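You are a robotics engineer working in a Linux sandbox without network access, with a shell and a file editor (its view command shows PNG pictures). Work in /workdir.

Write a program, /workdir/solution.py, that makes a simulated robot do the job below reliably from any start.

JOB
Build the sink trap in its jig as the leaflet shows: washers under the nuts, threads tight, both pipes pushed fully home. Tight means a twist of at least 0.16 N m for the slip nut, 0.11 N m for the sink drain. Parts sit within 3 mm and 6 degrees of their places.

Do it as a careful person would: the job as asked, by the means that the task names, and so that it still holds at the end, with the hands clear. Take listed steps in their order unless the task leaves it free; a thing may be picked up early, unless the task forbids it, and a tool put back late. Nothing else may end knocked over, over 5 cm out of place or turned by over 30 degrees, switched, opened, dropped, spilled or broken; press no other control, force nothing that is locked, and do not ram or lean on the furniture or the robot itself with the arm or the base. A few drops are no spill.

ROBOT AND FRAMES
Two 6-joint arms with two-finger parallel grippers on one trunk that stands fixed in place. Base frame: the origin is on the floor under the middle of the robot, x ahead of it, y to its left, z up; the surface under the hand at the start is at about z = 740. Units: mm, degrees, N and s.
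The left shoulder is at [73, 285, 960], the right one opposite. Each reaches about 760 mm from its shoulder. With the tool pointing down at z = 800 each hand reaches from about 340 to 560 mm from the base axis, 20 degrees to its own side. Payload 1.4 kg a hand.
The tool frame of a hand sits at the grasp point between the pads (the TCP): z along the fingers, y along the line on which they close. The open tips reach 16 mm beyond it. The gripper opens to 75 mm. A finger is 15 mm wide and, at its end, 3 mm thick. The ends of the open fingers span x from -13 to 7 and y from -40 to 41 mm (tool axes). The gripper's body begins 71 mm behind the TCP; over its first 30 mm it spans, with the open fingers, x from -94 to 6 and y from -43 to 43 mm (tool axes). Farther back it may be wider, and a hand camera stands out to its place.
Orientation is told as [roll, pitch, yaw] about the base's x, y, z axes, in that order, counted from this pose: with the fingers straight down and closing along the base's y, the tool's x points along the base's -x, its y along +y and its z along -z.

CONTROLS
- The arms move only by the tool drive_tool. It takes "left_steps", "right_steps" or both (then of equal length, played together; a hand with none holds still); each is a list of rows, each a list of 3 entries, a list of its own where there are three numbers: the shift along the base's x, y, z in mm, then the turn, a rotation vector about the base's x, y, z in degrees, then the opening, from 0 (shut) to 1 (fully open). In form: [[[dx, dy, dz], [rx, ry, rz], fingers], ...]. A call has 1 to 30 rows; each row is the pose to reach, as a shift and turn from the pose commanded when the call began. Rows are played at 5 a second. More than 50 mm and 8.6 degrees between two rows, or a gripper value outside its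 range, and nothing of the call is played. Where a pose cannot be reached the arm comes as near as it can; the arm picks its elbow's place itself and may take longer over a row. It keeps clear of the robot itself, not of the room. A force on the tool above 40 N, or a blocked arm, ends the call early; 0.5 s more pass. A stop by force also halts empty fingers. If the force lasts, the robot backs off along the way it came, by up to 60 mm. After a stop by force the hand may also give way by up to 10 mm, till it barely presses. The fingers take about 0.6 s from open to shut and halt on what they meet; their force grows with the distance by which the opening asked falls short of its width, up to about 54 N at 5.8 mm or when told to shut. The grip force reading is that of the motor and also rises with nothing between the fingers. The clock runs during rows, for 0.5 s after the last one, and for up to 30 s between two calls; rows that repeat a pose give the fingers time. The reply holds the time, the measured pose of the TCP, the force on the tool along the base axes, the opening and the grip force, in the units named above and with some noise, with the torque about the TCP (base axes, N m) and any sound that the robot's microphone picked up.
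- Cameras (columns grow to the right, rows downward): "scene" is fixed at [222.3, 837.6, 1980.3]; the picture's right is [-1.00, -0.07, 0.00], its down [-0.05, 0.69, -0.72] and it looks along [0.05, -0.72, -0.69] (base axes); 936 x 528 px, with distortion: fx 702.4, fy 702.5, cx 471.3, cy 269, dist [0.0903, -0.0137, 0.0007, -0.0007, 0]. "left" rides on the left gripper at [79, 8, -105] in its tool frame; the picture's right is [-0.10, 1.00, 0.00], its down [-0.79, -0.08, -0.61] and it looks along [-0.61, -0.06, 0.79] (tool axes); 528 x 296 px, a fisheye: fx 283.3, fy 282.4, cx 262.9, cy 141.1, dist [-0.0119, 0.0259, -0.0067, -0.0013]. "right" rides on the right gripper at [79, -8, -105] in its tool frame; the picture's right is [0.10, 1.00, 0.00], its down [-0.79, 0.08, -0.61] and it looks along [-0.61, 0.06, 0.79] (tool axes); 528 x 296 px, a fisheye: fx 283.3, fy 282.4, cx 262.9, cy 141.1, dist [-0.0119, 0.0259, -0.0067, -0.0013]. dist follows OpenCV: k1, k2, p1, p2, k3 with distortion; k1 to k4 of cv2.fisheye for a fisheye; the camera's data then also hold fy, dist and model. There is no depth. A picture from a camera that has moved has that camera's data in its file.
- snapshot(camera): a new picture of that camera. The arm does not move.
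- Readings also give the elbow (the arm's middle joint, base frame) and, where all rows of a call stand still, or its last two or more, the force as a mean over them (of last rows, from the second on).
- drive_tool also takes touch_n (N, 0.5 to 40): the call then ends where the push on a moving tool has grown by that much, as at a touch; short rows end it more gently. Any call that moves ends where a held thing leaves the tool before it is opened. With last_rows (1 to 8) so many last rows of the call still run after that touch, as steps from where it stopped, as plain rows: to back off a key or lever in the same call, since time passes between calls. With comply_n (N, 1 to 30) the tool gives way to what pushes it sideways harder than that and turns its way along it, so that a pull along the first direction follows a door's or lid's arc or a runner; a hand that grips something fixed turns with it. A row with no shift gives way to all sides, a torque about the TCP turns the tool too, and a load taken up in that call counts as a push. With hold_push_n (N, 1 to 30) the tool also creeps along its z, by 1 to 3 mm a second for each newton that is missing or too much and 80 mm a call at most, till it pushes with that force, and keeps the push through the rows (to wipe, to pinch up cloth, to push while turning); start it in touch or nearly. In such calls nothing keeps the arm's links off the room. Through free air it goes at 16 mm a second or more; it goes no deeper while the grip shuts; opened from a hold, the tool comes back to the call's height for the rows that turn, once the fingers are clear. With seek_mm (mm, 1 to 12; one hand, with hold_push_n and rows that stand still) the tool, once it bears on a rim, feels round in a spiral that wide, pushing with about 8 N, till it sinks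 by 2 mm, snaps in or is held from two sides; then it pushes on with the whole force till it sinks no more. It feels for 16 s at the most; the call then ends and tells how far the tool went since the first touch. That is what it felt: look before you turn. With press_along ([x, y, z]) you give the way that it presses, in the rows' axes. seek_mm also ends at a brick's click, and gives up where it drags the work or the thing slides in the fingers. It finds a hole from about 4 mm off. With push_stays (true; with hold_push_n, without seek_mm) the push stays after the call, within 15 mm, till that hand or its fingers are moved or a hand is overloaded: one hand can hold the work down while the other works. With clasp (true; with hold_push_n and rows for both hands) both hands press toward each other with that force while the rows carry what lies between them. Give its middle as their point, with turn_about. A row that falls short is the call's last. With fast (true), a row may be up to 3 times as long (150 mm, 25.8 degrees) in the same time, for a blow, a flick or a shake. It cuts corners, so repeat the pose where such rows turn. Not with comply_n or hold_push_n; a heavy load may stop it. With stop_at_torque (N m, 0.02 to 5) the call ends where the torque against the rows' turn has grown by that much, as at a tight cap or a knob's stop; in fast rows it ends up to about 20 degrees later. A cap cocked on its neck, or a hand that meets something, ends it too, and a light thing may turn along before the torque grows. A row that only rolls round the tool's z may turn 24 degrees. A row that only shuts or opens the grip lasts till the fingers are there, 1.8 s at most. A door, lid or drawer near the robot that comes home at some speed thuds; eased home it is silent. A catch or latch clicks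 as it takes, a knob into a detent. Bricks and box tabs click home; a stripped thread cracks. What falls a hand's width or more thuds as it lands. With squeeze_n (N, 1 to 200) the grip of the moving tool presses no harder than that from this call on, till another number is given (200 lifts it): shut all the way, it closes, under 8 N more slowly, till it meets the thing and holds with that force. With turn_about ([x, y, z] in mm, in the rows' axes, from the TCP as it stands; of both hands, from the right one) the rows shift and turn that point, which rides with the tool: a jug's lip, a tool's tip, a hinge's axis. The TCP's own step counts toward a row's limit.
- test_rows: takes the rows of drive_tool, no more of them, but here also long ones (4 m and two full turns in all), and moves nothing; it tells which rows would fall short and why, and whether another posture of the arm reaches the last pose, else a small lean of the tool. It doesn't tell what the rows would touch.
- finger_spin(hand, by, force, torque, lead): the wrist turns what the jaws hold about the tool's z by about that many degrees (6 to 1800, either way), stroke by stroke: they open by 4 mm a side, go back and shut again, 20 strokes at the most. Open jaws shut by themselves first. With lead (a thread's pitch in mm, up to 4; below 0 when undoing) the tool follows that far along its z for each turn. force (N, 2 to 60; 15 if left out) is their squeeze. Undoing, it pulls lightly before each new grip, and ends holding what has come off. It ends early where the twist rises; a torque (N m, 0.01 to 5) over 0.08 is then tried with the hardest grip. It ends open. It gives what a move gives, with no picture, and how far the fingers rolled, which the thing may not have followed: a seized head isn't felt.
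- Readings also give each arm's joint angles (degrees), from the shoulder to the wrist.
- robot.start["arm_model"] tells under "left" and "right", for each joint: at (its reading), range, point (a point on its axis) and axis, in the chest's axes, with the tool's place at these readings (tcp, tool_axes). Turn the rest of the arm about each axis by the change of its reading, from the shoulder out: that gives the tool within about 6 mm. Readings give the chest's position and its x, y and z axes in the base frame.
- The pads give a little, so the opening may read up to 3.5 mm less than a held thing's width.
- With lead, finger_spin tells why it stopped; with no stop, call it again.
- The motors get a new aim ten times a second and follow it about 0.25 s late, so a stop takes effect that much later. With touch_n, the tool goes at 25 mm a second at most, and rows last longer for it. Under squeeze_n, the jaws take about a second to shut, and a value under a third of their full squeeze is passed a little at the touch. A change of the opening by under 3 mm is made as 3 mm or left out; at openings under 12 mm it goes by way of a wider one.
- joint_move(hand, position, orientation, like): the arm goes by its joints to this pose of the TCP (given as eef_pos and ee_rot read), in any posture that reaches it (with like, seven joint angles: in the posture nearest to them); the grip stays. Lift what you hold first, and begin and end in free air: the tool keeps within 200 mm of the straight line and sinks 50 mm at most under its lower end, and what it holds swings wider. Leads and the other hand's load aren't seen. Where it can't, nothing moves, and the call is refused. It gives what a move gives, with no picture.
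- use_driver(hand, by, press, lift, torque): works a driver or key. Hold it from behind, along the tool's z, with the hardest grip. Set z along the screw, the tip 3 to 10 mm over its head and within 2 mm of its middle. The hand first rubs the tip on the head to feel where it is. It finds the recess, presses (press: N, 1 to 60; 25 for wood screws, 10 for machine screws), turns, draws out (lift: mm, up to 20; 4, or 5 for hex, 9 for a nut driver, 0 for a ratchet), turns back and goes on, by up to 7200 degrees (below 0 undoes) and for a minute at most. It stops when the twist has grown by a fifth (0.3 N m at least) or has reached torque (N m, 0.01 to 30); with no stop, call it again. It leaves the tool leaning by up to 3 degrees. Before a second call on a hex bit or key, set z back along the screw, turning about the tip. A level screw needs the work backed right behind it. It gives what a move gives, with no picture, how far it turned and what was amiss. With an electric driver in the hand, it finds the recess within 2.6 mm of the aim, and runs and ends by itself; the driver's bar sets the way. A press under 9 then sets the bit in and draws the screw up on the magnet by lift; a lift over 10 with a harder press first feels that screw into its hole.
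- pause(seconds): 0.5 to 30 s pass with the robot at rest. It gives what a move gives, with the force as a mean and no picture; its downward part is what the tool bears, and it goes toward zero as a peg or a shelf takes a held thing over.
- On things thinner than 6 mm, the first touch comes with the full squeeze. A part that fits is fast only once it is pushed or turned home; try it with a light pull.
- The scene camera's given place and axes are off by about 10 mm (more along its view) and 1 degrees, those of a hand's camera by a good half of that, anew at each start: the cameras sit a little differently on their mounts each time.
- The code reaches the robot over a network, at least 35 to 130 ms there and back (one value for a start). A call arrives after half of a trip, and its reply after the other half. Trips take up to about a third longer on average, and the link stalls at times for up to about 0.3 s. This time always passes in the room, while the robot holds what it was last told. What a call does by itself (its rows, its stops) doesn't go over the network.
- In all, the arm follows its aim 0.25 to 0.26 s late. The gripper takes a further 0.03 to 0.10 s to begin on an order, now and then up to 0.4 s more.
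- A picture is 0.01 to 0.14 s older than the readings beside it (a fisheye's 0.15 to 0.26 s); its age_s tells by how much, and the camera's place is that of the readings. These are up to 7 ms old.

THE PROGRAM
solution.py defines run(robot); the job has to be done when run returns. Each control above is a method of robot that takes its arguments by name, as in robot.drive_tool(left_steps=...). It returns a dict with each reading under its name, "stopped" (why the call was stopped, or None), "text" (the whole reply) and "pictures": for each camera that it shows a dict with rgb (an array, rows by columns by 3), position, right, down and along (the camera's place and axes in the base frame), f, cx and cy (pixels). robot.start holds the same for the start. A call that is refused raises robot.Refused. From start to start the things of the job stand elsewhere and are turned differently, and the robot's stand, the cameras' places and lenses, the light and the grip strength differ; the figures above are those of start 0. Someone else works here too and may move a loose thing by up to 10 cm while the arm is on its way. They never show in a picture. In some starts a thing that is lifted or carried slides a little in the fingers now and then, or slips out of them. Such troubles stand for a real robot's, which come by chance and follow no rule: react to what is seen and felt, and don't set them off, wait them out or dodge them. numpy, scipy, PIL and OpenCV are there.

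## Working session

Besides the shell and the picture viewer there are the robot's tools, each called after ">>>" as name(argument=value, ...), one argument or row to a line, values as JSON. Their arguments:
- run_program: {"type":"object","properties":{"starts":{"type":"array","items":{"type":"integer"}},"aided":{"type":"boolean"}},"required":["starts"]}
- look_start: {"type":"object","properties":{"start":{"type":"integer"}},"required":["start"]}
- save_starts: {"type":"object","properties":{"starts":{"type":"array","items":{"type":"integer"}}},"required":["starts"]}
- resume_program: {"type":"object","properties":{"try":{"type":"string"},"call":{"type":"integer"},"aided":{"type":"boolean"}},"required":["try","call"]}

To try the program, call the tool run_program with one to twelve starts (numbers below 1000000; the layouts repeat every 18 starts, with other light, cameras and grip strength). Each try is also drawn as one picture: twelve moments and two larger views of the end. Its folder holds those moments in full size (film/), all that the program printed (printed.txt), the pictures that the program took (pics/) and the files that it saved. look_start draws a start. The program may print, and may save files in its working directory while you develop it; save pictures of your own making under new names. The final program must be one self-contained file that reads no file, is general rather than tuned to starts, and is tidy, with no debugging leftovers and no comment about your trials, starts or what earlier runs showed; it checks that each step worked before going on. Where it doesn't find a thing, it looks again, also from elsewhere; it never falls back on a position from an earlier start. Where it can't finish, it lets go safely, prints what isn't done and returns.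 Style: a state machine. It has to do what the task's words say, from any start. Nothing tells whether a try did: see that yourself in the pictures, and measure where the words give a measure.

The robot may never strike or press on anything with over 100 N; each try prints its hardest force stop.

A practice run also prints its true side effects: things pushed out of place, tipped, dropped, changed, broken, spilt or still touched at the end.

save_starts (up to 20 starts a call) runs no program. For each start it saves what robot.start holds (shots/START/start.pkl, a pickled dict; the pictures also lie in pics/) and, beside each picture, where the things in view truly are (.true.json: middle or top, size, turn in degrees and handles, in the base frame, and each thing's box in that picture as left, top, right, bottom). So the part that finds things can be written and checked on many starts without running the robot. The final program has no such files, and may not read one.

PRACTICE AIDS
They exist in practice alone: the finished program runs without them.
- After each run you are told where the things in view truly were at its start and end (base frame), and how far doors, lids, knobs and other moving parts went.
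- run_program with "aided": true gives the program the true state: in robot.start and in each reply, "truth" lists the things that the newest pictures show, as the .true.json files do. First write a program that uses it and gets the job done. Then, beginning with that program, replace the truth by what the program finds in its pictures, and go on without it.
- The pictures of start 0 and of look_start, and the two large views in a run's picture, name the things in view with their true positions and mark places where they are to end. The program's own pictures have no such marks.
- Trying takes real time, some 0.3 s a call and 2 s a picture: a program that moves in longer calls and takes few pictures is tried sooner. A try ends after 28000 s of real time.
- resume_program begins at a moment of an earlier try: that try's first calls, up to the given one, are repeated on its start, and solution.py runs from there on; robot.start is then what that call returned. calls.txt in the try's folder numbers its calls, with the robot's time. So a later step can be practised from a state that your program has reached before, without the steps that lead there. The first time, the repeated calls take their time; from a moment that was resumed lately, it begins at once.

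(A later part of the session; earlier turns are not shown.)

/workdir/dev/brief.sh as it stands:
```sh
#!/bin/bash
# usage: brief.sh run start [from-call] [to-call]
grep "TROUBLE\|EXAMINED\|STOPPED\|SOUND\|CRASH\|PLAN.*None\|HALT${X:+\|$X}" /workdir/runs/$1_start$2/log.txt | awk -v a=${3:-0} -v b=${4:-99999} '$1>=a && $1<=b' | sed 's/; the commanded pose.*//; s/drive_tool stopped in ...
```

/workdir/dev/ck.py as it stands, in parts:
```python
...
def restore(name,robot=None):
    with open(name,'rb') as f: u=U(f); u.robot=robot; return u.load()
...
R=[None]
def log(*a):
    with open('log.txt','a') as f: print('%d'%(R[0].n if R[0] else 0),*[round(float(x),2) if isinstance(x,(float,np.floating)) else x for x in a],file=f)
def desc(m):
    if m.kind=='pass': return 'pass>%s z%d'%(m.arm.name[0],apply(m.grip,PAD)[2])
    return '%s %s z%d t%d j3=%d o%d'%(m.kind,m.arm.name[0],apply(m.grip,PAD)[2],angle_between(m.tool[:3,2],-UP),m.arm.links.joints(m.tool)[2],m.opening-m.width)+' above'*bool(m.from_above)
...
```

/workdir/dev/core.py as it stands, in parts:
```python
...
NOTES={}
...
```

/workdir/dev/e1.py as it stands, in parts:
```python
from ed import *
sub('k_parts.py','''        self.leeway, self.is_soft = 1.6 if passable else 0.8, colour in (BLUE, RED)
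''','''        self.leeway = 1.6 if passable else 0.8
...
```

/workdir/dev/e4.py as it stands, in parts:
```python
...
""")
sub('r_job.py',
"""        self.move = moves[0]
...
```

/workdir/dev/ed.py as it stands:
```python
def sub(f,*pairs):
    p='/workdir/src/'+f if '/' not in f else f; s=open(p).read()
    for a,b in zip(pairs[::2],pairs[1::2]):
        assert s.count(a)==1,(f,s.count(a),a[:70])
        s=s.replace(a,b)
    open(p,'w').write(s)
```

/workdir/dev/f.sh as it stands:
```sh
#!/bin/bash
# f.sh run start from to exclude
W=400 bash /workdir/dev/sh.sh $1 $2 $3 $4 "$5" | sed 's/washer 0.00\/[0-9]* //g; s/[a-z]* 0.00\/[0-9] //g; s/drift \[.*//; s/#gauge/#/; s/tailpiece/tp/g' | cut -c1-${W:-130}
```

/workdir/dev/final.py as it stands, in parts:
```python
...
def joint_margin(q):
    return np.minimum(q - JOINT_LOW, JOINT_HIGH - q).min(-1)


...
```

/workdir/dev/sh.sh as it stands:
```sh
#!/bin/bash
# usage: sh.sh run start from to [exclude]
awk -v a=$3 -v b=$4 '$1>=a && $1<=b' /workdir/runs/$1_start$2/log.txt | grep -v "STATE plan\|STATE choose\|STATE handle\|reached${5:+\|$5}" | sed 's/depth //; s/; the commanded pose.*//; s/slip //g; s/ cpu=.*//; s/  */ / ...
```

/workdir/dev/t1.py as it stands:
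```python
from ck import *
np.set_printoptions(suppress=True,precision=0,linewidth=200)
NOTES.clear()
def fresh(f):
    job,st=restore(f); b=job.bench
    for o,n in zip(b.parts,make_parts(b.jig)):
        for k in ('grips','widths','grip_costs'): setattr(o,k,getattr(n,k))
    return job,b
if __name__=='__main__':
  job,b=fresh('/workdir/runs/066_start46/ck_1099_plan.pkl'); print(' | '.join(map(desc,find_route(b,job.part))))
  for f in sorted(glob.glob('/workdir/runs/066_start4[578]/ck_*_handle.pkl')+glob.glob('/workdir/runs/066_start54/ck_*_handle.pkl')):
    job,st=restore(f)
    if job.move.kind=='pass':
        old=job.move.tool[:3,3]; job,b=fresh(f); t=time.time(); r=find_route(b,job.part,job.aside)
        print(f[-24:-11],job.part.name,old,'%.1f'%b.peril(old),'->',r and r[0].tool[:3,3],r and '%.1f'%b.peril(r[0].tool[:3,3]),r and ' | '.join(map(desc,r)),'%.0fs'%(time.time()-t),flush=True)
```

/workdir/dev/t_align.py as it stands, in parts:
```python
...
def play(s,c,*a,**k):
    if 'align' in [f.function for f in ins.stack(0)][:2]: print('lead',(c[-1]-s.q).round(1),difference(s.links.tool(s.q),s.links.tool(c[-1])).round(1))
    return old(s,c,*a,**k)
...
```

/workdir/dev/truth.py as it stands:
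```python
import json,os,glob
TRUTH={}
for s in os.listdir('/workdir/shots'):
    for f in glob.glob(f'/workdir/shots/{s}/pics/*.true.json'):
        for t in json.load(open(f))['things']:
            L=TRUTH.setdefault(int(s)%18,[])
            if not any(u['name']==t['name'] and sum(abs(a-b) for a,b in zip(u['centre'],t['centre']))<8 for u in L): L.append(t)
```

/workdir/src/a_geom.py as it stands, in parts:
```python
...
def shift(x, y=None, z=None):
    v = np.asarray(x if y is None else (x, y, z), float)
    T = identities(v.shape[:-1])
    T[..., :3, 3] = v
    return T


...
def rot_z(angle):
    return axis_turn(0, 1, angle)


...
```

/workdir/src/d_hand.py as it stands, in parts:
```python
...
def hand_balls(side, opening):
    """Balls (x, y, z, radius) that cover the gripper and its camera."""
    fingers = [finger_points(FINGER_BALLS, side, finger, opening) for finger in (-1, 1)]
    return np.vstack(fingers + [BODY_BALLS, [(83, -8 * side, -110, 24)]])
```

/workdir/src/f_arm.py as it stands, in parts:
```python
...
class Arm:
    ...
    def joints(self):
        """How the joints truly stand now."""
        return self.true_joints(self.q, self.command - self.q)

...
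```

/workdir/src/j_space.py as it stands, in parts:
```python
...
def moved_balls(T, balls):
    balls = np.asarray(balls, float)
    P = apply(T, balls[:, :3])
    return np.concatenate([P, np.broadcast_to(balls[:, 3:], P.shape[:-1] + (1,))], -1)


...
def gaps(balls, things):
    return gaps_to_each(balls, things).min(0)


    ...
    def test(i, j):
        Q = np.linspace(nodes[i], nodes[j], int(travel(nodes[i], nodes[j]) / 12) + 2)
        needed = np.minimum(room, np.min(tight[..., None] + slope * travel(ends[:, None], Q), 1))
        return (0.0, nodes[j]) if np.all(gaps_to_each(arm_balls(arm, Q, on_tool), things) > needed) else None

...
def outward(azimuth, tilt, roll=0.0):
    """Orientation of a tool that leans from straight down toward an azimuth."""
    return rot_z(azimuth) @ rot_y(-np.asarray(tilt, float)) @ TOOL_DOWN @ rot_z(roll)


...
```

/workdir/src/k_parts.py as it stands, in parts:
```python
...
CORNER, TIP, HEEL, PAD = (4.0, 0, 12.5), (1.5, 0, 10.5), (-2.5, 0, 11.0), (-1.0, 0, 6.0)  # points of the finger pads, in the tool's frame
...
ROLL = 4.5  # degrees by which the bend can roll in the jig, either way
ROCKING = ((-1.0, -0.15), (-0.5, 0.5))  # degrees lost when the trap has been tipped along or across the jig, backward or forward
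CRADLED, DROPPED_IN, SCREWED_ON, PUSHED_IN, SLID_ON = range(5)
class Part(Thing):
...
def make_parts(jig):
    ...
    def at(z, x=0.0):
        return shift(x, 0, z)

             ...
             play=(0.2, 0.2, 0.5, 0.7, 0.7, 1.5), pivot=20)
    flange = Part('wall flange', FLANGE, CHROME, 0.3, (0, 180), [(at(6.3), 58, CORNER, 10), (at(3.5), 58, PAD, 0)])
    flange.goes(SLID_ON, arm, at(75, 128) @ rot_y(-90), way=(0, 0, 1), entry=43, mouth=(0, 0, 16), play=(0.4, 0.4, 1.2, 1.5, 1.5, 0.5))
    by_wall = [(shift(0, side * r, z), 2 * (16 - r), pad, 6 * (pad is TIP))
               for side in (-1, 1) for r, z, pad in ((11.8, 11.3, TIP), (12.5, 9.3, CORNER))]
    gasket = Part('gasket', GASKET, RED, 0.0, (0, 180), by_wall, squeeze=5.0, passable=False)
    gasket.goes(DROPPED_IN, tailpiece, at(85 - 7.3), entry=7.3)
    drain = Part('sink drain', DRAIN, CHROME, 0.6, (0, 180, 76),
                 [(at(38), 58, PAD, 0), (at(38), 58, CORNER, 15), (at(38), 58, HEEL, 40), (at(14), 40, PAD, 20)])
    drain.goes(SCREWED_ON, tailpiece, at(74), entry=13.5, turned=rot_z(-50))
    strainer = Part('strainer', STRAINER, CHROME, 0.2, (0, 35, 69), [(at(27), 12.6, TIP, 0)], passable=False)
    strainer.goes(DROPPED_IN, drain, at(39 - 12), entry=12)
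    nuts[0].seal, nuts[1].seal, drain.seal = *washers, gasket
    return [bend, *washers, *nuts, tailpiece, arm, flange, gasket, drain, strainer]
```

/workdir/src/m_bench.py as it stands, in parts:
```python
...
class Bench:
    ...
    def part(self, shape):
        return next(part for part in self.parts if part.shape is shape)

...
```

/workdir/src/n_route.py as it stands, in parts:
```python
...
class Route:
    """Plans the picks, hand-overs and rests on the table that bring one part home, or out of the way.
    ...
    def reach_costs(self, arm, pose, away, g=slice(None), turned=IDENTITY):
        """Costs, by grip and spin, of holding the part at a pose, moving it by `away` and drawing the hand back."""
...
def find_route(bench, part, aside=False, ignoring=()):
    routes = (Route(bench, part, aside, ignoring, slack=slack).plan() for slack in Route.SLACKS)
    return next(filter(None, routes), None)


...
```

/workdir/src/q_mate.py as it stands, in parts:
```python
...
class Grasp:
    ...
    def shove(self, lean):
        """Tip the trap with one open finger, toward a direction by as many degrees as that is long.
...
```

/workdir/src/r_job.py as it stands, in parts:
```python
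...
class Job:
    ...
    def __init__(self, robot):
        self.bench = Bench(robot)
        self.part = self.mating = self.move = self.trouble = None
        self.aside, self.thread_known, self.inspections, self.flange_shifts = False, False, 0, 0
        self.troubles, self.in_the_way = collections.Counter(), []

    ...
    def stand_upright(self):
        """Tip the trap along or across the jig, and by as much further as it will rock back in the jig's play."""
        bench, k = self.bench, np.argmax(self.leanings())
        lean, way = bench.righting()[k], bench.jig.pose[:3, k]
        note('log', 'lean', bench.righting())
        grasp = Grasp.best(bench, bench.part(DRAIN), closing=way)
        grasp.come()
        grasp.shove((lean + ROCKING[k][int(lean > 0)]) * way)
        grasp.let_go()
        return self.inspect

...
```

View /workdir/dev/v.png

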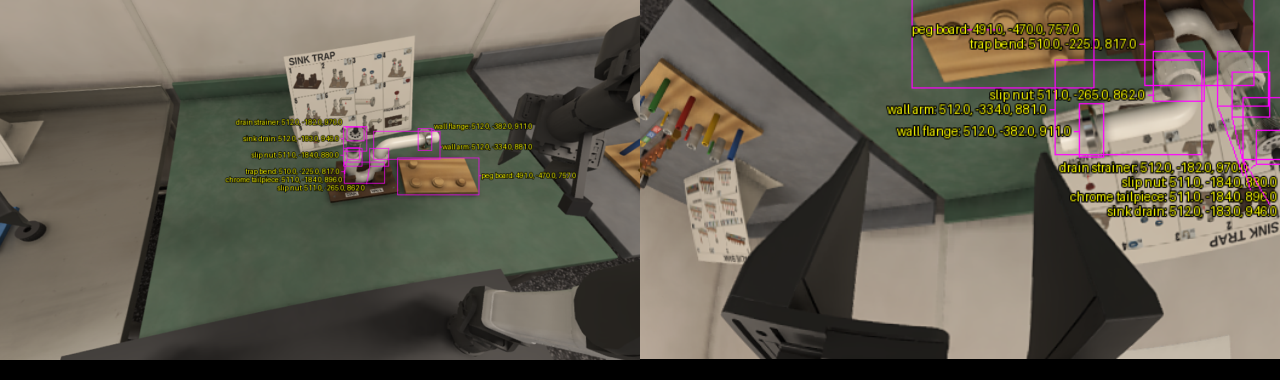

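```bash
cd /workdir/dev; ./f.sh 072 108 985 1200 '#' | awk '/stroke/{printf "%s:%s/%s/%s ",$1,$3,$5,$7; next} {print}' | cut -c1-1500; echo; echo == 117; ./f.sh 072 117 120 142 'zzz' | cut -c1-150; ./f.sh 072 117 225 330 '#\|still' | cut -c1-150
```

```text
991:-50.0/twist/w 992:-100.0/twist/w 993:-150.0/twist/w 1001:-50.0/twist/w 1002:-100.0/twist/w 1003:-150.0/twist/w 1011:-50.0/twist/w 1012:-100.0/twist/w 1013:-150.0/twist/w 1020:-50.0/twist/w 1021:-100.0/twist/w 1022:-150.0/twist/w 1029:-50.0/twist/w 1030:-100.0/twist/w 1031:-150.0/twist/w 1038:-50.0/twist/w 1039:-100.0/twist/w 1040:-150.0/twist/w 1048:-50.0/twist/w 1049:-100.0/twist/w 1050:-150.0/twist/w 1057:-50.0/twist/w 1063:-20.0/twist/w 1069:-20.0/twist/w 1075:-20.0/twist/w 1081:-20.0/twist/w 1087:-50.0/twist/w 1093:-20.0/twist/w 1099:-20.0/twist/w 1105:-20.0/twist/w 1109 TROUBLE the sink drain does not get tight
1109 STATE recover sink drain t=2011
1110 STATE examine sink drain t=2013
1114 EXAMINED sink drain 1.9 1.9 0.6 bend [-5.4 0.7 0.9 0.3 4.5 0.2] drain 365 -428 949 y-33 t4
1114 STATE tighten sink drain t=2020
1114 grasp 46.07 right 17.22 58 90
1125:-20.0/twist/w 1131:-20.0/twist/w 1137:-20.0/twist/w 1141 STATE examine sink drain t=2062
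1141 EXAMINED sink drain 0.2 0.1 0.3 bend [-4.4 0.8 0.9 0.3 3.7 -0.1] drain 366 -427 949 y-33 t4
1141 PLAN strainer pick r z29 t29 j3=111 o22 | place r z29 t27 j3=110 o22
1142 path right 3 22.0 0.12
1146 spotted strainer 0.85 [ 0.7 0.6 -1.2 -0.3 -0.1 -0. ]
1160 closed 11.4 12.6 54.1
1162 PLAN strainer place r z30 t30 j3=111 o22
1162 STATE bring strainer t=2090
1162 path right 3 18 0.04
1167 look -28.0 side 2.4 tilt 1.4 F [ 0. -1. 1.] roll 3.8
1167 STATE drop_in strainer t=2108
1172 look -19.5 side 0.6 tilt 0.8 F [-0. 0. -1.] roll 3.7
1180 look -15.0 side 1.2 tilt 2.0 F [ 0. 1. -0.] roll 3.8
1189 look -16.1 side 0.3 tilt 1.4 F [ 0. 0. -1.] roll 3.6
1190 advance 0 -12.9 side 0.6 tilt 2.1 F [-0. 0. -0.] roll 3.6
1191 advance 0 -7.5 side 1.3 tilt 1.7 F [-1. -1. -1.] roll 3.6
1192 advance 0 -3.7 side 0.4 tilt 1.4 F [-2. -0. -1.] roll 3.6
1193 look -4.5 side 0.3 tilt 1.2 F [-2. -0. -1.] roll 3.7
1194 advance 0 -1.7 side 0.5 tilt 1.8 F [ 0. -0. -1.] roll 3.7
1195 advance 0 1.9 side 0.9 tilt 1.8 F [-0. 0. -0.] roll 3.7

== 117
123 spotted sink drain 0.81 [-3.6 2.6 -4.2 1.5 1.7 0.2]
126 # l drain 0.81/245 
128 # l drain 0.81/257 
131 # l drain 0.61/173 
139 TROUBLE the fingers did not get round the sink drain
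139 STATE recover sink drain t=351
141 STATE search sink drain t=354
228 STOCK board:493,-468,747/0 bend:450,-13,760/87 washe:470,-389,766/0 washe:459,-458,766/0 nut:655,51,750/0 nut:576,137,750/0 ta
228 PLAN sink drain pick l z45 t60 j3=35 o17 | put l z45 t60 j3=146 o17
232 spotted sink drain 0.83 [-2.2 1.5 -4.2 1.6 1.8 -0.1]
242 TROUBLE the left arm cannot reach that far
242 STATE recover sink drain t=580
244 STATE search sink drain t=584
330 STOCK board:493,-468,747/0 bend:450,-13,760/87 washe:470,-389,766/0 washe:459,-458,766/0 nut:655,51,750/0 nut:576,137,750/0 ta
330 PLAN sink drain pick l z45 t60 j3=30 o17 | put l z45 t60 j3=146 o17
```

```bash
cd /workdir/dev; grep "stroke" ../runs/072_start108/log.txt | awk '$1>=960 && $1<=1141 {printf "%s:%d/%.1f/%.2f ",$1,$3,$5,$7}'; echo; echo; for s in 117 135 153; do echo == $s; grep -v "#\|STATE\|path" ../runs/072_start$s/log.txt | grep -A3 "PLAN sink drain pick l" | cut -c1-130 | head -24; grep -o "drain:[0-9,/-]*" ../runs/072_start$s/log.txt | head -4 | tr '\n' ' '; done; python - <<'E'
from truth import TRUTH
for t in TRUTH[9]: print(t['name'],t['centre'],t.get('tilt'))
import numpy as np
for L in sorted(TRUTH):
    far=sorted(((min(np.hypot(t['centre'][0]-73,t['centre'][1]-s*285) for s in (-1,1)),t['name']) for t in TRUTH[L] if 'leaf' not in t['name']),reverse=True)[:2]
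    print(L,[(int(d),n) for d,n in far])
E
```

```text
991:-50/-3.9/0.03 992:-100/-3.9/0.07 993:-150/-3.9/0.04 1001:-50/-4.0/0.01 1002:-100/-4.0/0.08 1003:-150/-4.0/0.07 1011:-50/-3.8/0.04 1012:-100/-3.8/0.06 1013:-150/-3.8/0.07 1020:-50/-3.6/0.09 1021:-100/-3.6/0.08 1022:-150/-3.6/0.07 1029:-50/-3.0/0.08 1030:-100/-3.0/0.08 1031:-150/-3.0/0.06 1038:-50/-2.6/0.06 1039:-100/-2.6/0.06 1040:-150/-2.6/0.06 1048:-50/-1.9/0.06 1049:-100/-1.9/0.05 1050:-150/-1.9/0.06 1057:-50/-1.2/0.45 1063:-20/-0.2/0.16 1069:-20/0.6/0.16 1075:-20/1.0/0.18 1081:-20/1.2/0.16 1087:-50/1.4/0.38 1093:-20/1.6/0.13 1099:-20/1.6/0.15 1105:-20/1.7/0.11 1125:-20/1.4/0.29 1131:-20/1.2/0.31 1137:-20/1.2/0.45 

== 117
119 PLAN sink drain pick l z45 t60 j3=35 o17 | put l z45 t60 j3=146 o17
123   spotted sink drain 0.81 [-3.6  2.6 -4.2  1.5  1.7  0.2]
139   reached 16.16 [ -6.4   3.1 -24.6   1.6   5.   -0.3]
139 TROUBLE the fingers did not get round the sink drain
--
228 PLAN sink drain pick l z45 t60 j3=35 o17 | put l z45 t60 j3=146 o17
232   spotted sink drain 0.83 [-2.2  1.5 -4.2  1.6  1.8 -0.1]
242 TROUBLE the left arm cannot reach that far
282 still there peg board 0.87
--
330 PLAN sink drain pick l z45 t60 j3=30 o17 | put l z45 t60 j3=146 o17
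335   spotted sink drain 0.77 [-1.7  1.6 -5.   0.5 -0.4 -0.3]
347   reached 0.69 [ 0.7 -1.4  0.5  0.   0.5  0.1]
348   closed 57.7 58 6.6
drain:744,83,759/0 drain:743,84,759/0 drain:743,84,759/0 == 135
122 PLAN sink drain pick l z45 t60 j3=35 o17 | put l z45 t60 j3=146 o17
126   spotted sink drain 0.78 [-5.   2.8 -3.8  1.9  1.9  0.1]
143   reached 1.68 [ 3.  -1.1 -0.9  0.3  1.8 -0.6]
144   closed 56.7 58 6.8
drain:744,84,759/0 drain:443,123,759/0 drain:443,123,759/0 drain:443,123,759/0 == 153
114 PLAN sink drain pick l z45 t60 j3=34 o17 | put l z45 t60 j3=146 o17
118   spotted sink drain 0.79 [-4.6  2.6 -4.3  1.7  1.6  0.1]
129   reached 0.81 [ 0.9 -1.1 -0.6 -0.4  0.5 -0.6]
130   closed 0.7 58 0.1
--
218 PLAN sink drain pick l z45 t60 j3=35 o17 | put l z45 t60 j3=146 o17
222   spotted sink drain 0.81 [-4.   3.6 -4.4  1.4  2.3 -0.1]
239   reached 1.22 [ 1.3 -1.3  1.4  0.3  0.6 -0.8]
240   closed 0.0 58 12.5
--
337 PLAN sink drain pick l z45 t60 j3=33 o17 | put l z45 t60 j3=146 o17
341   spotted sink drain 0.81 [-4.5  2.7 -4.3  1.7  1.7  0.1]
354   reached 0.99 [ 0.3  2.2  0.6  0.2 -0.4  0.2]
355   closed 56.8 58 6.8
drain:745,82,759/0 drain:744,81,759/0 drain:747,88,759/0 drain:297,-130,759/0 trap bend [459.0, -20.0, 760.0] 87
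slip washer [468.0, -390.0, 767.0] 0
slip washer [457.0, -460.0, 767.0] 0
wall flange [482.0, 249.0, 748.0] 0
tailpiece gasket [446.0, -529.0, 767.0] 0
drain strainer [427.0, -301.0, 757.0] 0
slip nut [663.0, 40.0, 750.0] 0
slip nut [582.0, 127.0, 750.0] 0
chrome tailpiece [452.0, -199.0, 768.0] 90
wall arm [477.0, -684.0, 756.0] 90
sink drain [750.0, 72.0, 759.0] 0
peg board [491.0, -470.0, 757.0] 0
0 [(572, 'wall flange'), (558, 'slip nut')]
1 [(602, 'chrome tailpiece'), (596, 'slip nut')]
2 [(659, 'sink drain'), (595, 'drain strainer')]
3 [(589, 'drain strainer'), (540, 'chrome tailpiece')]
4 [(587, 'chrome tailpiece'), (553, 'sink drain')]
5 [(650, 'wall flange'), (571, 'trap bend')]
6 [(620, 'wall flange'), (620, 'slip nut')]
7 [(661, 'sink drain'), (612, 'chrome tailpiece')]
8 [(671, 'wall arm'), (634, 'sink drain')]
9 [(709, 'sink drain'), (638, 'slip nut')]
10 [(650, 'sink drain'), (628, 'chrome tailpiece')]
11 [(668, 'slip nut'), (530, 'wall arm')]
12 [(623, 'slip nut'), (591, 'drain strainer')]
13 [(622, 'sink drain'), (546, 'drain strainer')]
14 [(606, 'slip nut'), (604, 'drain strainer')]
15 [(600, 'slip nut'), (560, 'drain strainer')]
16 [(586, 'wall flange'), (563, 'drain strainer')]
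17 [(656, 'slip nut'), (640, 'slip nut')]
```

```bash
cd /workdir/dev; grep "#gauge\|spotted\|reached\|closed" ../runs/072_start153/log.txt | awk '$1>=114 && $1<=356' | cut -c1-150; sed -n '125,131p;236,241p;350,356p' ../runs/072_start153/calls.txt | cut -c1-150; cat gz.py | head -20; grep -n "STRETCHED =\|JOINT_LOW" ../src/e_kin.py | head -3; cat ../src/o_gauge.py
```

```text
118   spotted sink drain 0.79 [-4.6  2.6 -4.3  1.7  1.6  0.1]
122 #gauge l drain 0.83/246 drift [ 0.   0.  -0.  -0.1 -0.  -0. ] drain [-1.2  1.1  0.1  0.   0.7  0.1]
125 #gauge l drain 0.79/266 drift [-0.  -0.1 -0.   0.2  0.1  0. ] drain [ 2.1 -1.3 -0.2 -0.5 -0.9 -1. ]
127 #gauge l drain 0.73/180 drift [ 0.  -0.1 -0.   0.1 -0.   0.1] drain [ 3.1 -0.8 -0.2 -0.  -0.6 -0.6]
129   reached 0.81 [ 0.9 -1.1 -0.6 -0.4  0.5 -0.6]
130   closed 0.7 58 0.1
222   spotted sink drain 0.81 [-4.   3.6 -4.4  1.4  2.3 -0.1]
226 #gauge l drain 0.80/245 drift [ 0.   0.  -0.  -0.1 -0.1  0. ] drain [-0.4  1.3  0.   0.2  0.2  0. ]
228 #gauge l drain 0.79/260 drift [-0.  -0.1 -0.   0.1  0.1  0. ] drain [ 1.  -0.7 -0.1 -0.4 -0.8 -3.2]
231 #gauge l drain 0.75/176 drift [-0.  -0.1 -0.   0.1  0.   0. ] drain [ 5.6 -3.2 -0.2  0.4  0.5  0.1]
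239   reached 1.22 [ 1.3 -1.3  1.4  0.3  0.6 -0.8]
240   closed 0.0 58 12.5
341   spotted sink drain 0.81 [-4.5  2.7 -4.3  1.7  1.7  0.1]
346 #gauge l drain 0.88/245 drift [ 0.   0.  -0.  -0.1 -0.  -0. ] drain [-0.2  0.4  0.   0.1  0.4  0.1]
351 #gauge l drain 0.77/255 drift [-0.  -0.2 -0.   0.3  0.   0. ] drain [ 4.8 -2.4 -0.4 -1.  -2.  -0.7]
354 #gauge l drain 0.77/186 drift [0.  0.  0.  0.  0.1 0.1] drain [ 0.4  1.1  0.  -0.  -0.3  0.2]
354   reached 0.99 [ 0.3  2.2  0.6  0.2 -0.4  0.2]
355   closed 56.8 58 6.8
125 326.7 s snapshot
126 329.0 s drive_tool
127 329.0 s snapshot
128 330.5 s drive_tool
129 331.7 s drive_tool
130 337.2 s drive_tool
131 338.2 s drive_tool
236 561.1 s drive_tool
237 562.5 s drive_tool
238 563.8 s drive_tool
239 565.2 s drive_tool
240 571.0 s drive_tool
241 571.9 s drive_tool
350 803.7 s drive_tool
351 803.8 s snapshot
352 806.3 s drive_tool
353 807.5 s drive_tool
354 807.5 s snapshot
355 810.6 s drive_tool
356 812.6 s drive_tool
"""zoom on the joint: gz.py RUN n...; overlays the saved poses"""
from ck import *
d=glob.glob(f'/workdir/runs/{sys.argv[1]}*')[0]; ims=[]
SHP={'jig':JIG,'trap bend':BEND,'slip washer':WASHER,'slip nut':NUT,'tailpiece':TAILPIECE,'wall arm':WALL_ARM,'wall flange':FLANGE,'gasket':GASKET,'sink drain':DRAIN,'strainer':STRAINER}
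W,H,K=[int(v) for v in os.environ.get('Z','150,110,3').split(',')]
for n in sys.argv[2:]:
    pic,poses=pickle.load(open(f'{d}/g/{n}.pkl','rb')); placed=[(SHP[k],T) for k,T in poses if k in SHP]
    items=[(Outline(pic,*one,[o for o in placed if o is not one],spacing=5),one[1]) for one in placed] if not os.environ.get('RAW') else []
    uv=pic.project(apply(placed[-1][1],[0,0,float(os.environ.get('AT',0))]))
    im=draw(pic,items,K,box=(uv,W,H))[...,::-1].copy(); cv2.putText(im,n,(5,22),0,.7,(0,255,255),2); ims.append(im)
cv2.imwrite('/workdir/dev/v.png',grid(ims,min(len(ims),2 if len(ims) in (2,4) else 3)))
6:JOINT_LOW = np.array([-148.0, -88.0, 22.0, -88.0, 3.0, -118.0])
8:STRETCHED = 41.0  # the elbow's angle below which the arm follows its commands poorly
85:    return np.minimum(q - JOINT_LOW, JOINT_HIGH - q).min(-1)


# ---------------------------------------------------------------- watching a hand at work

LOOSE = np.array([4.0, 4.0, 1.0, 1.2, 1.2, 3.0])  # doubts about a pose: shift, then turn
DROPPED = np.array([1.5, 1.5, 2.5, 4.0, 4.0, 1.5])
HANDED = np.array([4.0, 4.0, 4.0, 2.0, 2.0, 2.0])
GRIPPED = np.array([1.5, 0.3, 1.5, 0.7, 3.0, 0.7])
SQUASHED = np.array([0.0, 0.5, 0.0, 2.5, 0.0, 2.5])
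SLID = np.array([5.0, 0.5, 5.0, 2.0, 10.0, 2.0])


class Gauge:
    """Follows, picture by picture, how a hand and the part in it stand toward a target.

    It corrects the arm's joint angles, the pose of the part in the hand, and those of the target and all it sits on.
    """
    DRIFT = np.array([0.2, 0.25, 0.25, 0.5, 0.5, 0.5])

    def __init__(self, bench, arm, target=None, doubt=None, in_hand=GRIPPED):
        self.bench, self.arm, self.target = bench, arm, target
        self.doubts = {arm.held: np.maximum(in_hand, arm.held.is_soft * SQUASHED)} if arm.held else {}
        while isinstance(target, Part):
            self.doubts[target] = doubt if target is self.target and doubt is not None else target.play
            target = target.base if target.fitted else None
        self.first_doubt = np.diag(np.concatenate([self.DRIFT, *self.doubts.values()]) ** 2)
        self.doubt, self.support, self.in_view, self.picture = self.first_doubt, {}, {}, None

    def watched(self):
        standing = [self.bench.jig] + [part for part in self.bench.parts if part.fitted]
        return list(dict.fromkeys((standing if self.target in standing else []) + list(self.doubts)))

    def pose_of(self, thing, nudges):
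        """A thing's pose once the nudges are made; a held thing's is in the tool's frame."""
        T = nudges.get(thing, IDENTITY)
        if thing is self.arm.held:
            return about(np.array(TIP), T) @ self.arm.hold
        if isinstance(thing, Part) and thing.fitted:
            return self.pose_of(thing.base, nudges) @ thing.local @ about(thing.pivot, T)
        return about(thing.middle, T) @ thing.pose

    def sees_trap(self):
        """Whether the last picture bore out as much of the trap as it should have shown, or else of the jig."""
        standing = [thing for thing in self.in_view if isinstance(thing, Part) and thing.fitted] or set(self.in_view) & {self.bench.jig}
        return sum(self.in_view[thing] * (self.support[thing] - 0.45) for thing in standing) >= 0

    def look(self, touched=False):
        """Take a picture and learn from it. Returns the share of each thing's outline that it bears out."""
        arm, watched, bend = self.arm, self.watched(), self.bench.parts[0]
        for thing in self.doubts:
            thing.rein_in()
        picture = self.picture = self.bench.look(arm)
        q = arm.true_joints(picture.q, picture.lead)
        screens = in_camera(picture, self.bench.screens(arm, *watched))

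        def nudges_of(x):
            return dict(zip(self.doubts, map(nudge, x[6:].reshape(-1, 6))))

        def poses_of(x):
            into, nudges = inv(arm.links.tool(q + x[:6]) @ arm.seat), nudges_of(x)
            return [(inv(arm.seat) if thing is arm.held else into) @ self.pose_of(thing, nudges) for thing in watched]

        def outlines_at(x):
            placed = [(thing.shape, T) for thing, T in zip(watched, poses_of(x))]
            return [Outline(picture, *one, screens + [other for other in placed if other is not one]) for one in placed]

        def attempt(x, reaches, forgetting):
            prior = np.linalg.inv(self.doubt + forgetting * self.first_doubt)
            x, _ = fit(poses_of, outlines_at(x), prior, reaches, x)
            outlines = outlines_at(x)
            x, information = fit(poses_of, outlines, prior, (2, 2), x)
            return {thing: outline.support(T) for thing, outline, T in zip(watched, outlines, poses_of(x))}, x, information, outlines

        def merit(found):
            support, _, _, outlines = found
            weights = [np.sqrt(outline.count) * (1.0 if thing in self.doubts else 0.5) + 1e-6 for thing, outline in zip(watched, outlines)]
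            return np.average(list(support.values()), weights=weights)

        starts = [np.zeros(len(self.doubt))]
        if touched and bend.done and bend in self.doubts:
            rolls = np.array([-ROLL, 0, ROLL]) - bend.deviation()[4]
            starts += [roll * np.eye(len(self.doubt))[-2] for roll in rolls if abs(roll) > 1.5]
        best = max((attempt(x, (4, 3), 0.6 if touched else 0.06) for x in starts), key=merit)
        for width in (1.0, 4.0, 2.0):
            weak = [thing for thing in (self.target, arm.held) if thing and best[0][thing] < 0.9 * max(self.support.get(thing, 1.0), 0.8)]
            if weak:
                outlines = [outline if thing in weak else None for thing, outline in zip(watched, outlines_at(best[1]))]
                found = attempt(sought(poses_of, outlines, width * self.first_doubt, best[1], self.bench.chance), (3,), width)
                jump = found[1] - best[1]
                if merit(found) > merit(best) + 0.03 + 0.004 * jump @ np.linalg.solve(self.first_doubt, jump):
                    best = found
        self.support, x, information, outlines = best
        self.in_view = {thing: outline.count for thing, outline in zip(watched, outlines) if outline.count > 20}
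        note('gauge', self, picture, outlines, poses_of(x), x)
        self.doubt, arm.drift = np.linalg.inv(information), arm.drift + x[:6]
        for thing, pose in reversed([(thing, self.pose_of(thing, nudges_of(x))) for thing in self.doubts]):
            if thing is arm.held:
                arm.hold = pose
            else:
                thing.pose = pose
        return self.support
```

```bash
cd /workdir/dev; AT=25 Z=220,150,2 python gz.py 072_start153 125 127 228 231 351 354
```

```text
(no output)
```

View /workdir/dev/v.png

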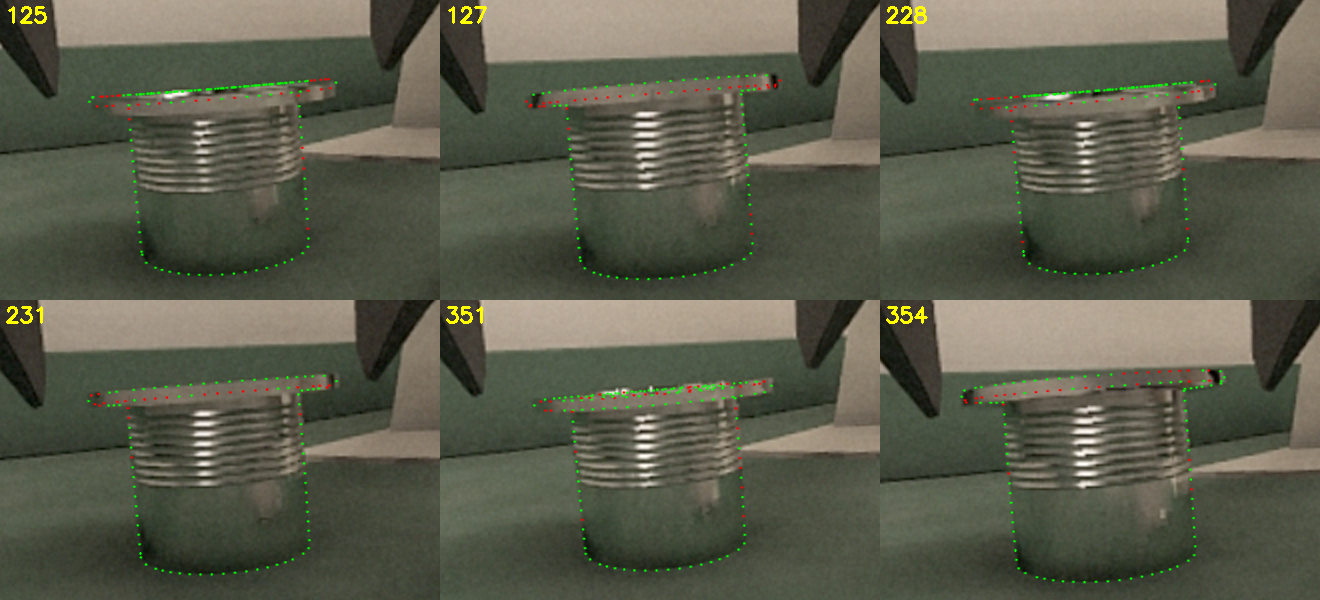

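```bash
cd /workdir/dev; cat ../src/d_hand.py | sed -n 1,57p; cat > t5.py <<'E'
from ck import *
NOTES.clear()
job,st=restore('/workdir/runs/072_start153/ck_114_plan.pkl'); b=job.bench; part=job.part; arm=b.arms[0]
for dx in (0,6):
  pose=shift(dx,-dx/3,0)@part.pose
  for name,z,pad in (('CORNER',38,CORNER),('CORNER',35.5,CORNER),('TIP',38,TIP),('TIP',36.5,TIP),('HEEL',38,HEEL),('PAD',38,PAD)):
    out=[]
    for tilt in (45,52.5,56,60,64,67.5):
        best=None
        for sp in range(0,360,5):
          for sg in (1,-1):
            T=pose@rot_z(sp)@shift(0,0,z)@outward(0.,sg*tilt)@shift(-np.array(pad)); q=arm.links.joints(T)
            if joint_margin(q)>0 and (best is None or q[2]>best[0][2]): best=q,T
        if best: out.append('t%g j3=%d gap %.0f'%(tilt,best[0][2],gaps(moved_balls(best[1],hand_balls(arm.side,70)),[])))
    print(dx,name,z,' | '.join(out))
E
python t5.py
```

```text
# ---------------------------------------------------------------- the gripper
# Finger points are (x, u, z) in the tool's frame, with u counted outward from the pad.

FULL_OPENING = 75.0
FINGER_TIP = [(-17.6, 0.5, 1.9), (-4.4, 0.1, 14.5), (7.4, 0.5, 16.0), (6.5, 3.0, 14.5), (6.65, 7.65, -12.5)]
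FINGER_EDGES = {-1: [(-46.6, 1.9, -35.6)] + FINGER_TIP + [(6.4, 23.7, -50.1), (3.8, 25.7, -63.0)],
                1: [(-55.2, 1.8, -46.2)] + FINGER_TIP + [(7.1, 24.7, -55.1), (6.8, 25.0, -62.0)]}
SLIDER_EDGES = ([(7.25, -8.0, -64.9), (7.25, -33.0, -64.9)], [(3.3, -35.3, -65.1), (1.5, -35.3, -71.7)])
FINGER_BALLS = np.array([  # x, u, z, radius
    (5.3, 1.6, 14.3, 1.7), (1.0, 1.6, 14.0, 1.7), (-3.2, 1.6, 13.3, 1.7),
    (4.8, 2.1, 9.5, 2.2), (-1.5, 2.1, 9.0, 2.2), (-7.5, 2.1, 8.0, 2.2),
    (4.3, 2.7, 3.0, 2.7), (-5.0, 2.7, 2.5, 2.7), (-14.0, 2.7, 1.5, 2.7),
    (3.6, 3.5, -5.0, 3.5), (-8.0, 3.5, -5.0, 3.5), (-19.0, 3.5, -5.5, 3.5),
    (2.5, 4.6, -15.0, 4.7), (-11.0, 4.6, -15.0, 4.7), (-25.0, 4.6, -15.0, 4.7),
    (0.5, 7.0, -27.0, 7.5), (-16.0, 7.0, -27.0, 7.5), (-32.0, 7.0, -27.0, 7.5),
    (-2.0, 10.5, -41.0, 10.5), (-21.0, 10.5, -41.0, 10.5), (-40.0, 10.5, -41.0, 10.5),
    (-3.0, 14.0, -57.0, 14.0), (-29.0, 14.0, -57.0, 14.0), (-55.0, 14.0, -57.0, 14.0), (-78.0, 13.0, -68.0, 15.0)])
BODY_BALLS = np.array([(x, y, -78.0, 17.0) for x in (-82, -56, -30, -4) for y in (-32, -11, 11, 32)]
                      + [(-44, 0, -105, 36), (-44, 0, -135, 36), (15, 0, -118, 15), (42, 0, -118, 14), (62, 0, -116, 14)])


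def finger_points(points, side, finger, opening):
    P = np.array(points, float)
    P[..., 1] = side * finger * (P[..., 1] + opening / 2)
    return P


def nominal_seat(side):
    """The hand camera's pose in the tool's frame, as designed."""
    return shift(79, -8 * side, -105) @ rot_z(90 - 5.6 * side) @ rot_x(-37.75)


def finger_shape(side, opening):
    lines = [finger_points(FINGER_EDGES[finger], side, finger, opening) for finger in (-1, 1)]
    lines += [finger_points(edge, side, -1, opening) for edge in SLIDER_EDGES]
    return Shape([Lines(*map(list, lines))], (0, 0, -20), 1.0)


def hand_blocks(side, opening):
    """Corners of convex blocks that cover what the hand's own camera sees of it."""
    blocks = [[(x, y, z) for x in (-94, 9) for y in (-47, 47) for z in (-71, -100)],
              finger_points([(x, u, z) for x in (-15, 7.5) for u in (-35.5, 25) for z in (-64.8, -80)], side, -1, opening),
              finger_points([(x, u, z) for x in (-94, -70) for u in (-35.5, 25) for z in (-64.8, -80)], side, 1, opening)]
    for finger, edge in FINGER_EDGES.items():
        blocks.append(finger_points(FINGER_TIP, side, finger, opening))
        upper = edge[:2] + edge[5:] + [(-70, 2, -63), (-70, 25, -63), (7, 25, -72), (7, 3, -63)]
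        blocks.append(finger_points(upper, side, finger, opening))
    return [np.array(block, float) for block in blocks]


@functools.lru_cache(maxsize=200)
def hand_balls(side, opening):
    """Balls (x, y, z, radius) that cover the gripper and its camera."""
    fingers = [finger_points(FINGER_BALLS, side, finger, opening) for finger in (-1, 1)]
    return np.vstack(fingers + [BODY_BALLS, [(83, -8 * side, -110, 24)]])
0 CORNER 38 t60 j3=38 gap 7 | t64 j3=47 gap -3 | t67.5 j3=53 gap -12
0 CORNER 35.5 t60 j3=38 gap 4 | t64 j3=47 gap -6 | t67.5 j3=53 gap -15
0 TIP 38 t60 j3=37 gap 4 | t64 j3=47 gap -6 | t67.5 j3=52 gap -15
0 TIP 36.5 t60 j3=37 gap 2 | t64 j3=47 gap -8 | t67.5 j3=52 gap -17
0 HEEL 38 t56 j3=24 gap 11 | t60 j3=40 gap 0 | t64 j3=48 gap -10 | t67.5 j3=53 gap -19
0 PAD 38 t60 j3=34 gap -1 | t64 j3=44 gap -11 | t67.5 j3=50 gap -19
6 CORNER 38 t60 j3=30 gap 7 | t64 j3=42 gap -3 | t67.5 j3=49 gap -12
6 CORNER 35.5 t60 j3=30 gap 4 | t64 j3=42 gap -6 | t67.5 j3=48 gap -15
6 TIP 38 t60 j3=29 gap 4 | t64 j3=41 gap -6 | t67.5 j3=48 gap -15
6 TIP 36.5 t60 j3=29 gap 2 | t64 j3=41 gap -8 | t67.5 j3=48 gap -17
6 HEEL 38 t60 j3=33 gap 0 | t64 j3=43 gap -10 | t67.5 j3=49 gap -19
6 PAD 38 t60 j3=24 gap -1 | t64 j3=38 gap -11 | t67.5 j3=45 gap -19
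```

```bash
cd /workdir/dev; python - <<'E'
from ed import sub
sub('k_parts.py',"""                 [(at(38), 58, PAD, 0), (at(38), 58, CORNER, 15), (at(38), 58, HEEL, 40), (at(14), 40, PAD, 20)])""",
"""                 [(at(38), 58, pad, cost) for pad, cost in ((PAD, 0), (TIP, 8), (CORNER, 30), (HEEL, 40))] + [(at(14), 40, PAD, 20)])""",
"ROCKING = ((-1.0, -0.15), (-0.5, 0.5))","ROCKING = ((-0.55, 0.1), (-0.25, 0.25))")
sub('r_job.py',"""        self.troubles, self.in_the_way = collections.Counter(), []""","""        self.troubles, self.shoves, self.in_the_way = collections.Counter(), collections.Counter(), []""",
'''and by as much further as it will rock back in the jig's play."""''','''and by as much further as it will rock back: more each time."""''',
"""        grasp.shove((lean + ROCKING[k][int(lean > 0)]) * way)
""","""        grasp.shove((lean + ROCKING[k][int(lean > 0)] + 0.25 * np.sign(lean) * self.shoves[k, lean > 0]) * way)
        self.shoves[k, lean > 0] += 1
""")
E
cat > t6.py <<'E'
from t1 import *
from truth import TRUTH
print([(L,t['tilt']) for L in sorted(TRUTH) for t in TRUTH[L] if t['name']=='sink drain'])
for d in sorted(glob.glob('/workdir/runs/072_start*')):
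    L=[l for l in open(d+'/log.txt') if 'PLAN sink drain pick' in l]
    for l in (L[0],L[-1])[:len(L)]:
        job,b=fresh(d+'/ck_%s_plan.pkl'%l.split()[0])
        if job.part.name!='sink drain': continue
        r=find_route(b,job.part,job.aside); print(d[-3:],l[l.index('pick'):].strip()[:70],' -> ',r and ' | '.join(map(desc,r)),flush=True)
E
python t6.py
```

```text
[(0, 0), (1, 0), (2, 0), (3, 0), (4, 0), (5, 0), (6, 0), (7, 0), (8, 0), (9, 0), (10, 0), (11, 0), (12, 0), (13, 0), (14, 0), (15, 0), (16, 0), (17, 0)]
108 pick r z38 t22 j3=80 o17 | place r z38 t23 j3=108 o17  ->  pick r z38 t22 j3=80 o17 | place r z38 t23 j3=108 o17
109 pick l z38 t52 j3=158 o17 | place l z38 t49 j3=78 o17  ->  pick l z38 t52 j3=158 o17 | place l z38 t49 j3=78 o17
111 pick l z38 t45 j3=103 o17 | place l z38 t42 j3=83 o17  ->  pick l z38 t45 j3=103 o17 | place l z38 t42 j3=83 o17
112 pick l z38 t45 j3=85 o17 | place l z38 t44 j3=88 o17  ->  pick l z38 t45 j3=85 o17 | place l z38 t44 j3=88 o17
113 pick l z38 t45 j3=154 o17 | place l z38 t44 j3=65 o17  ->  pick l z38 t45 j3=154 o17 | place l z38 t44 j3=65 o17
114 pick l z38 t45 j3=119 o17 | place l z38 t43 j3=74 o17  ->  pick l z38 t45 j3=119 o17 | place l z38 t43 j3=74 o17
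115 pick l z38 t52 j3=62 o17 | place l z38 t52 j3=111 o17  ->  pick l z38 t52 j3=62 o17 | place l z38 t52 j3=111 o17
117 pick l z45 t60 j3=35 o17 | put l z45 t60 j3=146 o17  ->  pick l z45 t60 j3=35 o17 | put l z45 t60 j3=146 o17
117 pick r z38 t37 j3=78 o17 | place r z38 t38 j3=92 o17  ->  pick r z38 t37 j3=78 o17 | place r z38 t38 j3=92 o17
118 pick r z45 t60 j3=55 o17 | place r z45 t59 j3=113 o17  ->  pick r z45 t60 j3=55 o17 | place r z45 t59 j3=113 o17
125 pick r z37 t22 j3=83 o17 | place r z38 t23 j3=104 o17  ->  pick r z37 t22 j3=83 o17 | place r z38 t23 j3=104 o17
135 pick l z45 t60 j3=35 o17 | put l z45 t60 j3=146 o17  ->  pick l z45 t60 j3=35 o17 | put l z45 t60 j3=146 o17
135 pick r z38 t37 j3=77 o17 | place r z38 t38 j3=91 o17  ->  pick r z38 t37 j3=77 o17 | place r z38 t38 j3=91 o17
153 pick l z45 t60 j3=34 o17 | put l z45 t60 j3=146 o17  ->  pick l z45 t60 j3=34 o17 | put l z45 t60 j3=146 o17
153 pick r z38 t30 j3=148 o17 | place r z38 t32 j3=85 o17  ->  pick r z38 t30 j3=148 o17 | place r z38 t32 j3=85 o17
```

```bash
cd /workdir/dev; cat > t7.py <<'E'
from t1 import *
for f,k in (('072_start153/ck_114_plan.pkl',0),('072_start118/ck_%s_plan.pkl'%[l for l in open('/workdir/runs/072_start118/log.txt') if 'PLAN sink drain pick' in l][0].split()[0],1)):
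    job,b=fresh('/workdir/runs/'+f); part=job.part; arm=b.arms[k]; R=Route(b,part,job.aside,slack=(4.5,0)[k])
    costs=R.reach_costs(arm,part.pose,LIFT*UP)[1].min(1)
    for g in np.flatnonzero(np.isfinite(costs)):
        r=R.test('pick',arm,g,part.pose)
        if r: print(g,R.costs[g],'%.0f %.0f'%(costs[g],r[0]),desc(r[1]),'home %.0f'%R.homing[arm][g])
E
python t7.py
```

```text
32 0 70 79 pick l z38 t60 j3=29 o17 home inf
80 8 56 43 pick l z42 t60 j3=33 o17 home inf
128 30 54 28 pick l z45 t60 j3=34 o17 home inf
176 40 46 60 pick l z39 t60 j3=36 o17 home inf
128 30 17 3 pick r z45 t60 j3=55 o17 home 60
```

```bash
cd /workdir/dev; python - <<'E'
from ed import sub
sub('k_parts.py',"""                 [(at(38), 58, pad, cost) for pad, cost in ((PAD, 0), (TIP, 8), (CORNER, 30), (HEEL, 40))] + [(at(14), 40, PAD, 20)])""",
"""                 [(at(38), 58, PAD, 0), (at(38), 58, TIP, 8), (at(36.5), 58, CORNER, 35), (at(38), 58, HEEL, 40), (at(14), 40, PAD, 20)])""")
E
python t6.py | tail -9; python t7.py
```

```text
115 pick l z38 t52 j3=62 o17 | place l z38 t52 j3=111 o17  ->  pick l z38 t52 j3=62 o17 | place l z38 t52 j3=111 o17
117 pick l z45 t60 j3=35 o17 | put l z45 t60 j3=146 o17  ->  pick l z42 t60 j3=35 o17 | put l z42 t60 j3=145 o17
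117 pick r z38 t37 j3=78 o17 | place r z38 t38 j3=92 o17  ->  pick r z38 t37 j3=78 o17 | place r z38 t38 j3=92 o17
118 pick r z45 t60 j3=55 o17 | place r z45 t59 j3=113 o17  ->  pick r z44 t60 j3=55 o17 | place r z44 t59 j3=113 o17
125 pick r z37 t22 j3=83 o17 | place r z38 t23 j3=104 o17  ->  pick r z37 t22 j3=83 o17 | place r z38 t23 j3=104 o17
135 pick l z45 t60 j3=35 o17 | put l z45 t60 j3=146 o17  ->  pick l z42 t60 j3=35 o17 | put l z42 t60 j3=145 o17
135 pick r z38 t37 j3=77 o17 | place r z38 t38 j3=91 o17  ->  pick r z38 t37 j3=77 o17 | place r z38 t38 j3=91 o17
153 pick l z45 t60 j3=34 o17 | put l z45 t60 j3=146 o17  ->  pick l z42 t60 j3=33 o17 | put l z42 t60 j3=146 o17
153 pick r z38 t30 j3=148 o17 | place r z38 t32 j3=85 o17  ->  pick r z38 t30 j3=148 o17 | place r z38 t32 j3=85 o17
32 0 70 79 pick l z38 t60 j3=29 o17 home inf
80 8 56 43 pick l z42 t60 j3=33 o17 home inf
128 35 54 31 pick l z44 t60 j3=34 o17 home inf
176 40 46 60 pick l z39 t60 j3=36 o17 home inf
128 35 17 8 pick r z44 t60 j3=55 o17 home 63
```

```bash
cd /workdir/dev; W=120 bash brief.sh 072 135 560 1000; ./f.sh 072 135 762 800 'path' | cut -c1-140; echo; W=120 bash brief.sh 072 113 500 1300
```

```text
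565 EX washer 1.1 0.9 2.6 washer 509 -265 864 y-67 t3
720 EX nut 0.8 0.0 0.2 nut 511 -183 880 y-153 t2
773 !! the washer has gone from under the nut
798 !! the washer is not in the trap
953 EX washer 1.5 0.9 0.6 washer 510 -263 864 y45 t2
763 # r nut 0.81/261 
766 # r nut 0.82/268 
767 closed 50.4 51 55.1
769 # r nut 0.94/227 
769 PLAN nut place r z15 t23 j3=91 o22
769 STATE bring nut t=1499
773 # r jig 0.91/184 bend 0.88/217 washer 0.92/39 nut 0.80/190 nut 0.92/229 
773 look -31.0 side 2.3 tilt 1.1 F [-0. 0. 0.] roll -1.1
773 TROUBLE the washer has gone from under the nut
773 STATE recover nut t=1507
777 # r nut 0.90/230 
777 PLAN nut put r z16 t22 j3=109 o22
780 # r nut 0.86/228 
784 STATE leave_be nut t=1528
784 STATE examine washer t=1528
788 # r jig 0.90/402 bend 0.86/189 washer 0.09/139 nut 0.74/31 
788 #watched 0 [-0.8 -0.4 -0.8 -0.8 2.2 -0. ]
792 # r jig 0.87/240 bend 0.81/160 washer 1.00/11 nut 0.37/98 
792 #watched 0 [-0.9 -0.3 -1.1 -0.9 2.4 -0. ]
796 # r jig 0.88/348 bend 0.84/180 washer 0.56/27 nut 0.79/127 
796 #watched 0 [-0.9 -0.3 -1.1 -0.9 2.4 0. ]
798 # r jig 0.90/349 bend 0.80/179 washer 0.74/35 nut 0.86/147 
798 #watched 0 [-0.9 -0.3 -1.1 -0.9 2.4 0. ]
798 TROUBLE the washer is not in the trap
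798 STATE recover washer t=1560
799 STATE search washer t=1562

523 EX washer 1.5 0.5 0.5 washer 563 68 881 y-75 t3
767 !! the washer does not go in
1000 !! the washer does not go in
1072 EX washer 1.8 0.9 0.7 washer 562 -18 860 y-70 t4
1222 EX nut 0.3 0.0 0.2 nut 558 70 878 y128 t5
```

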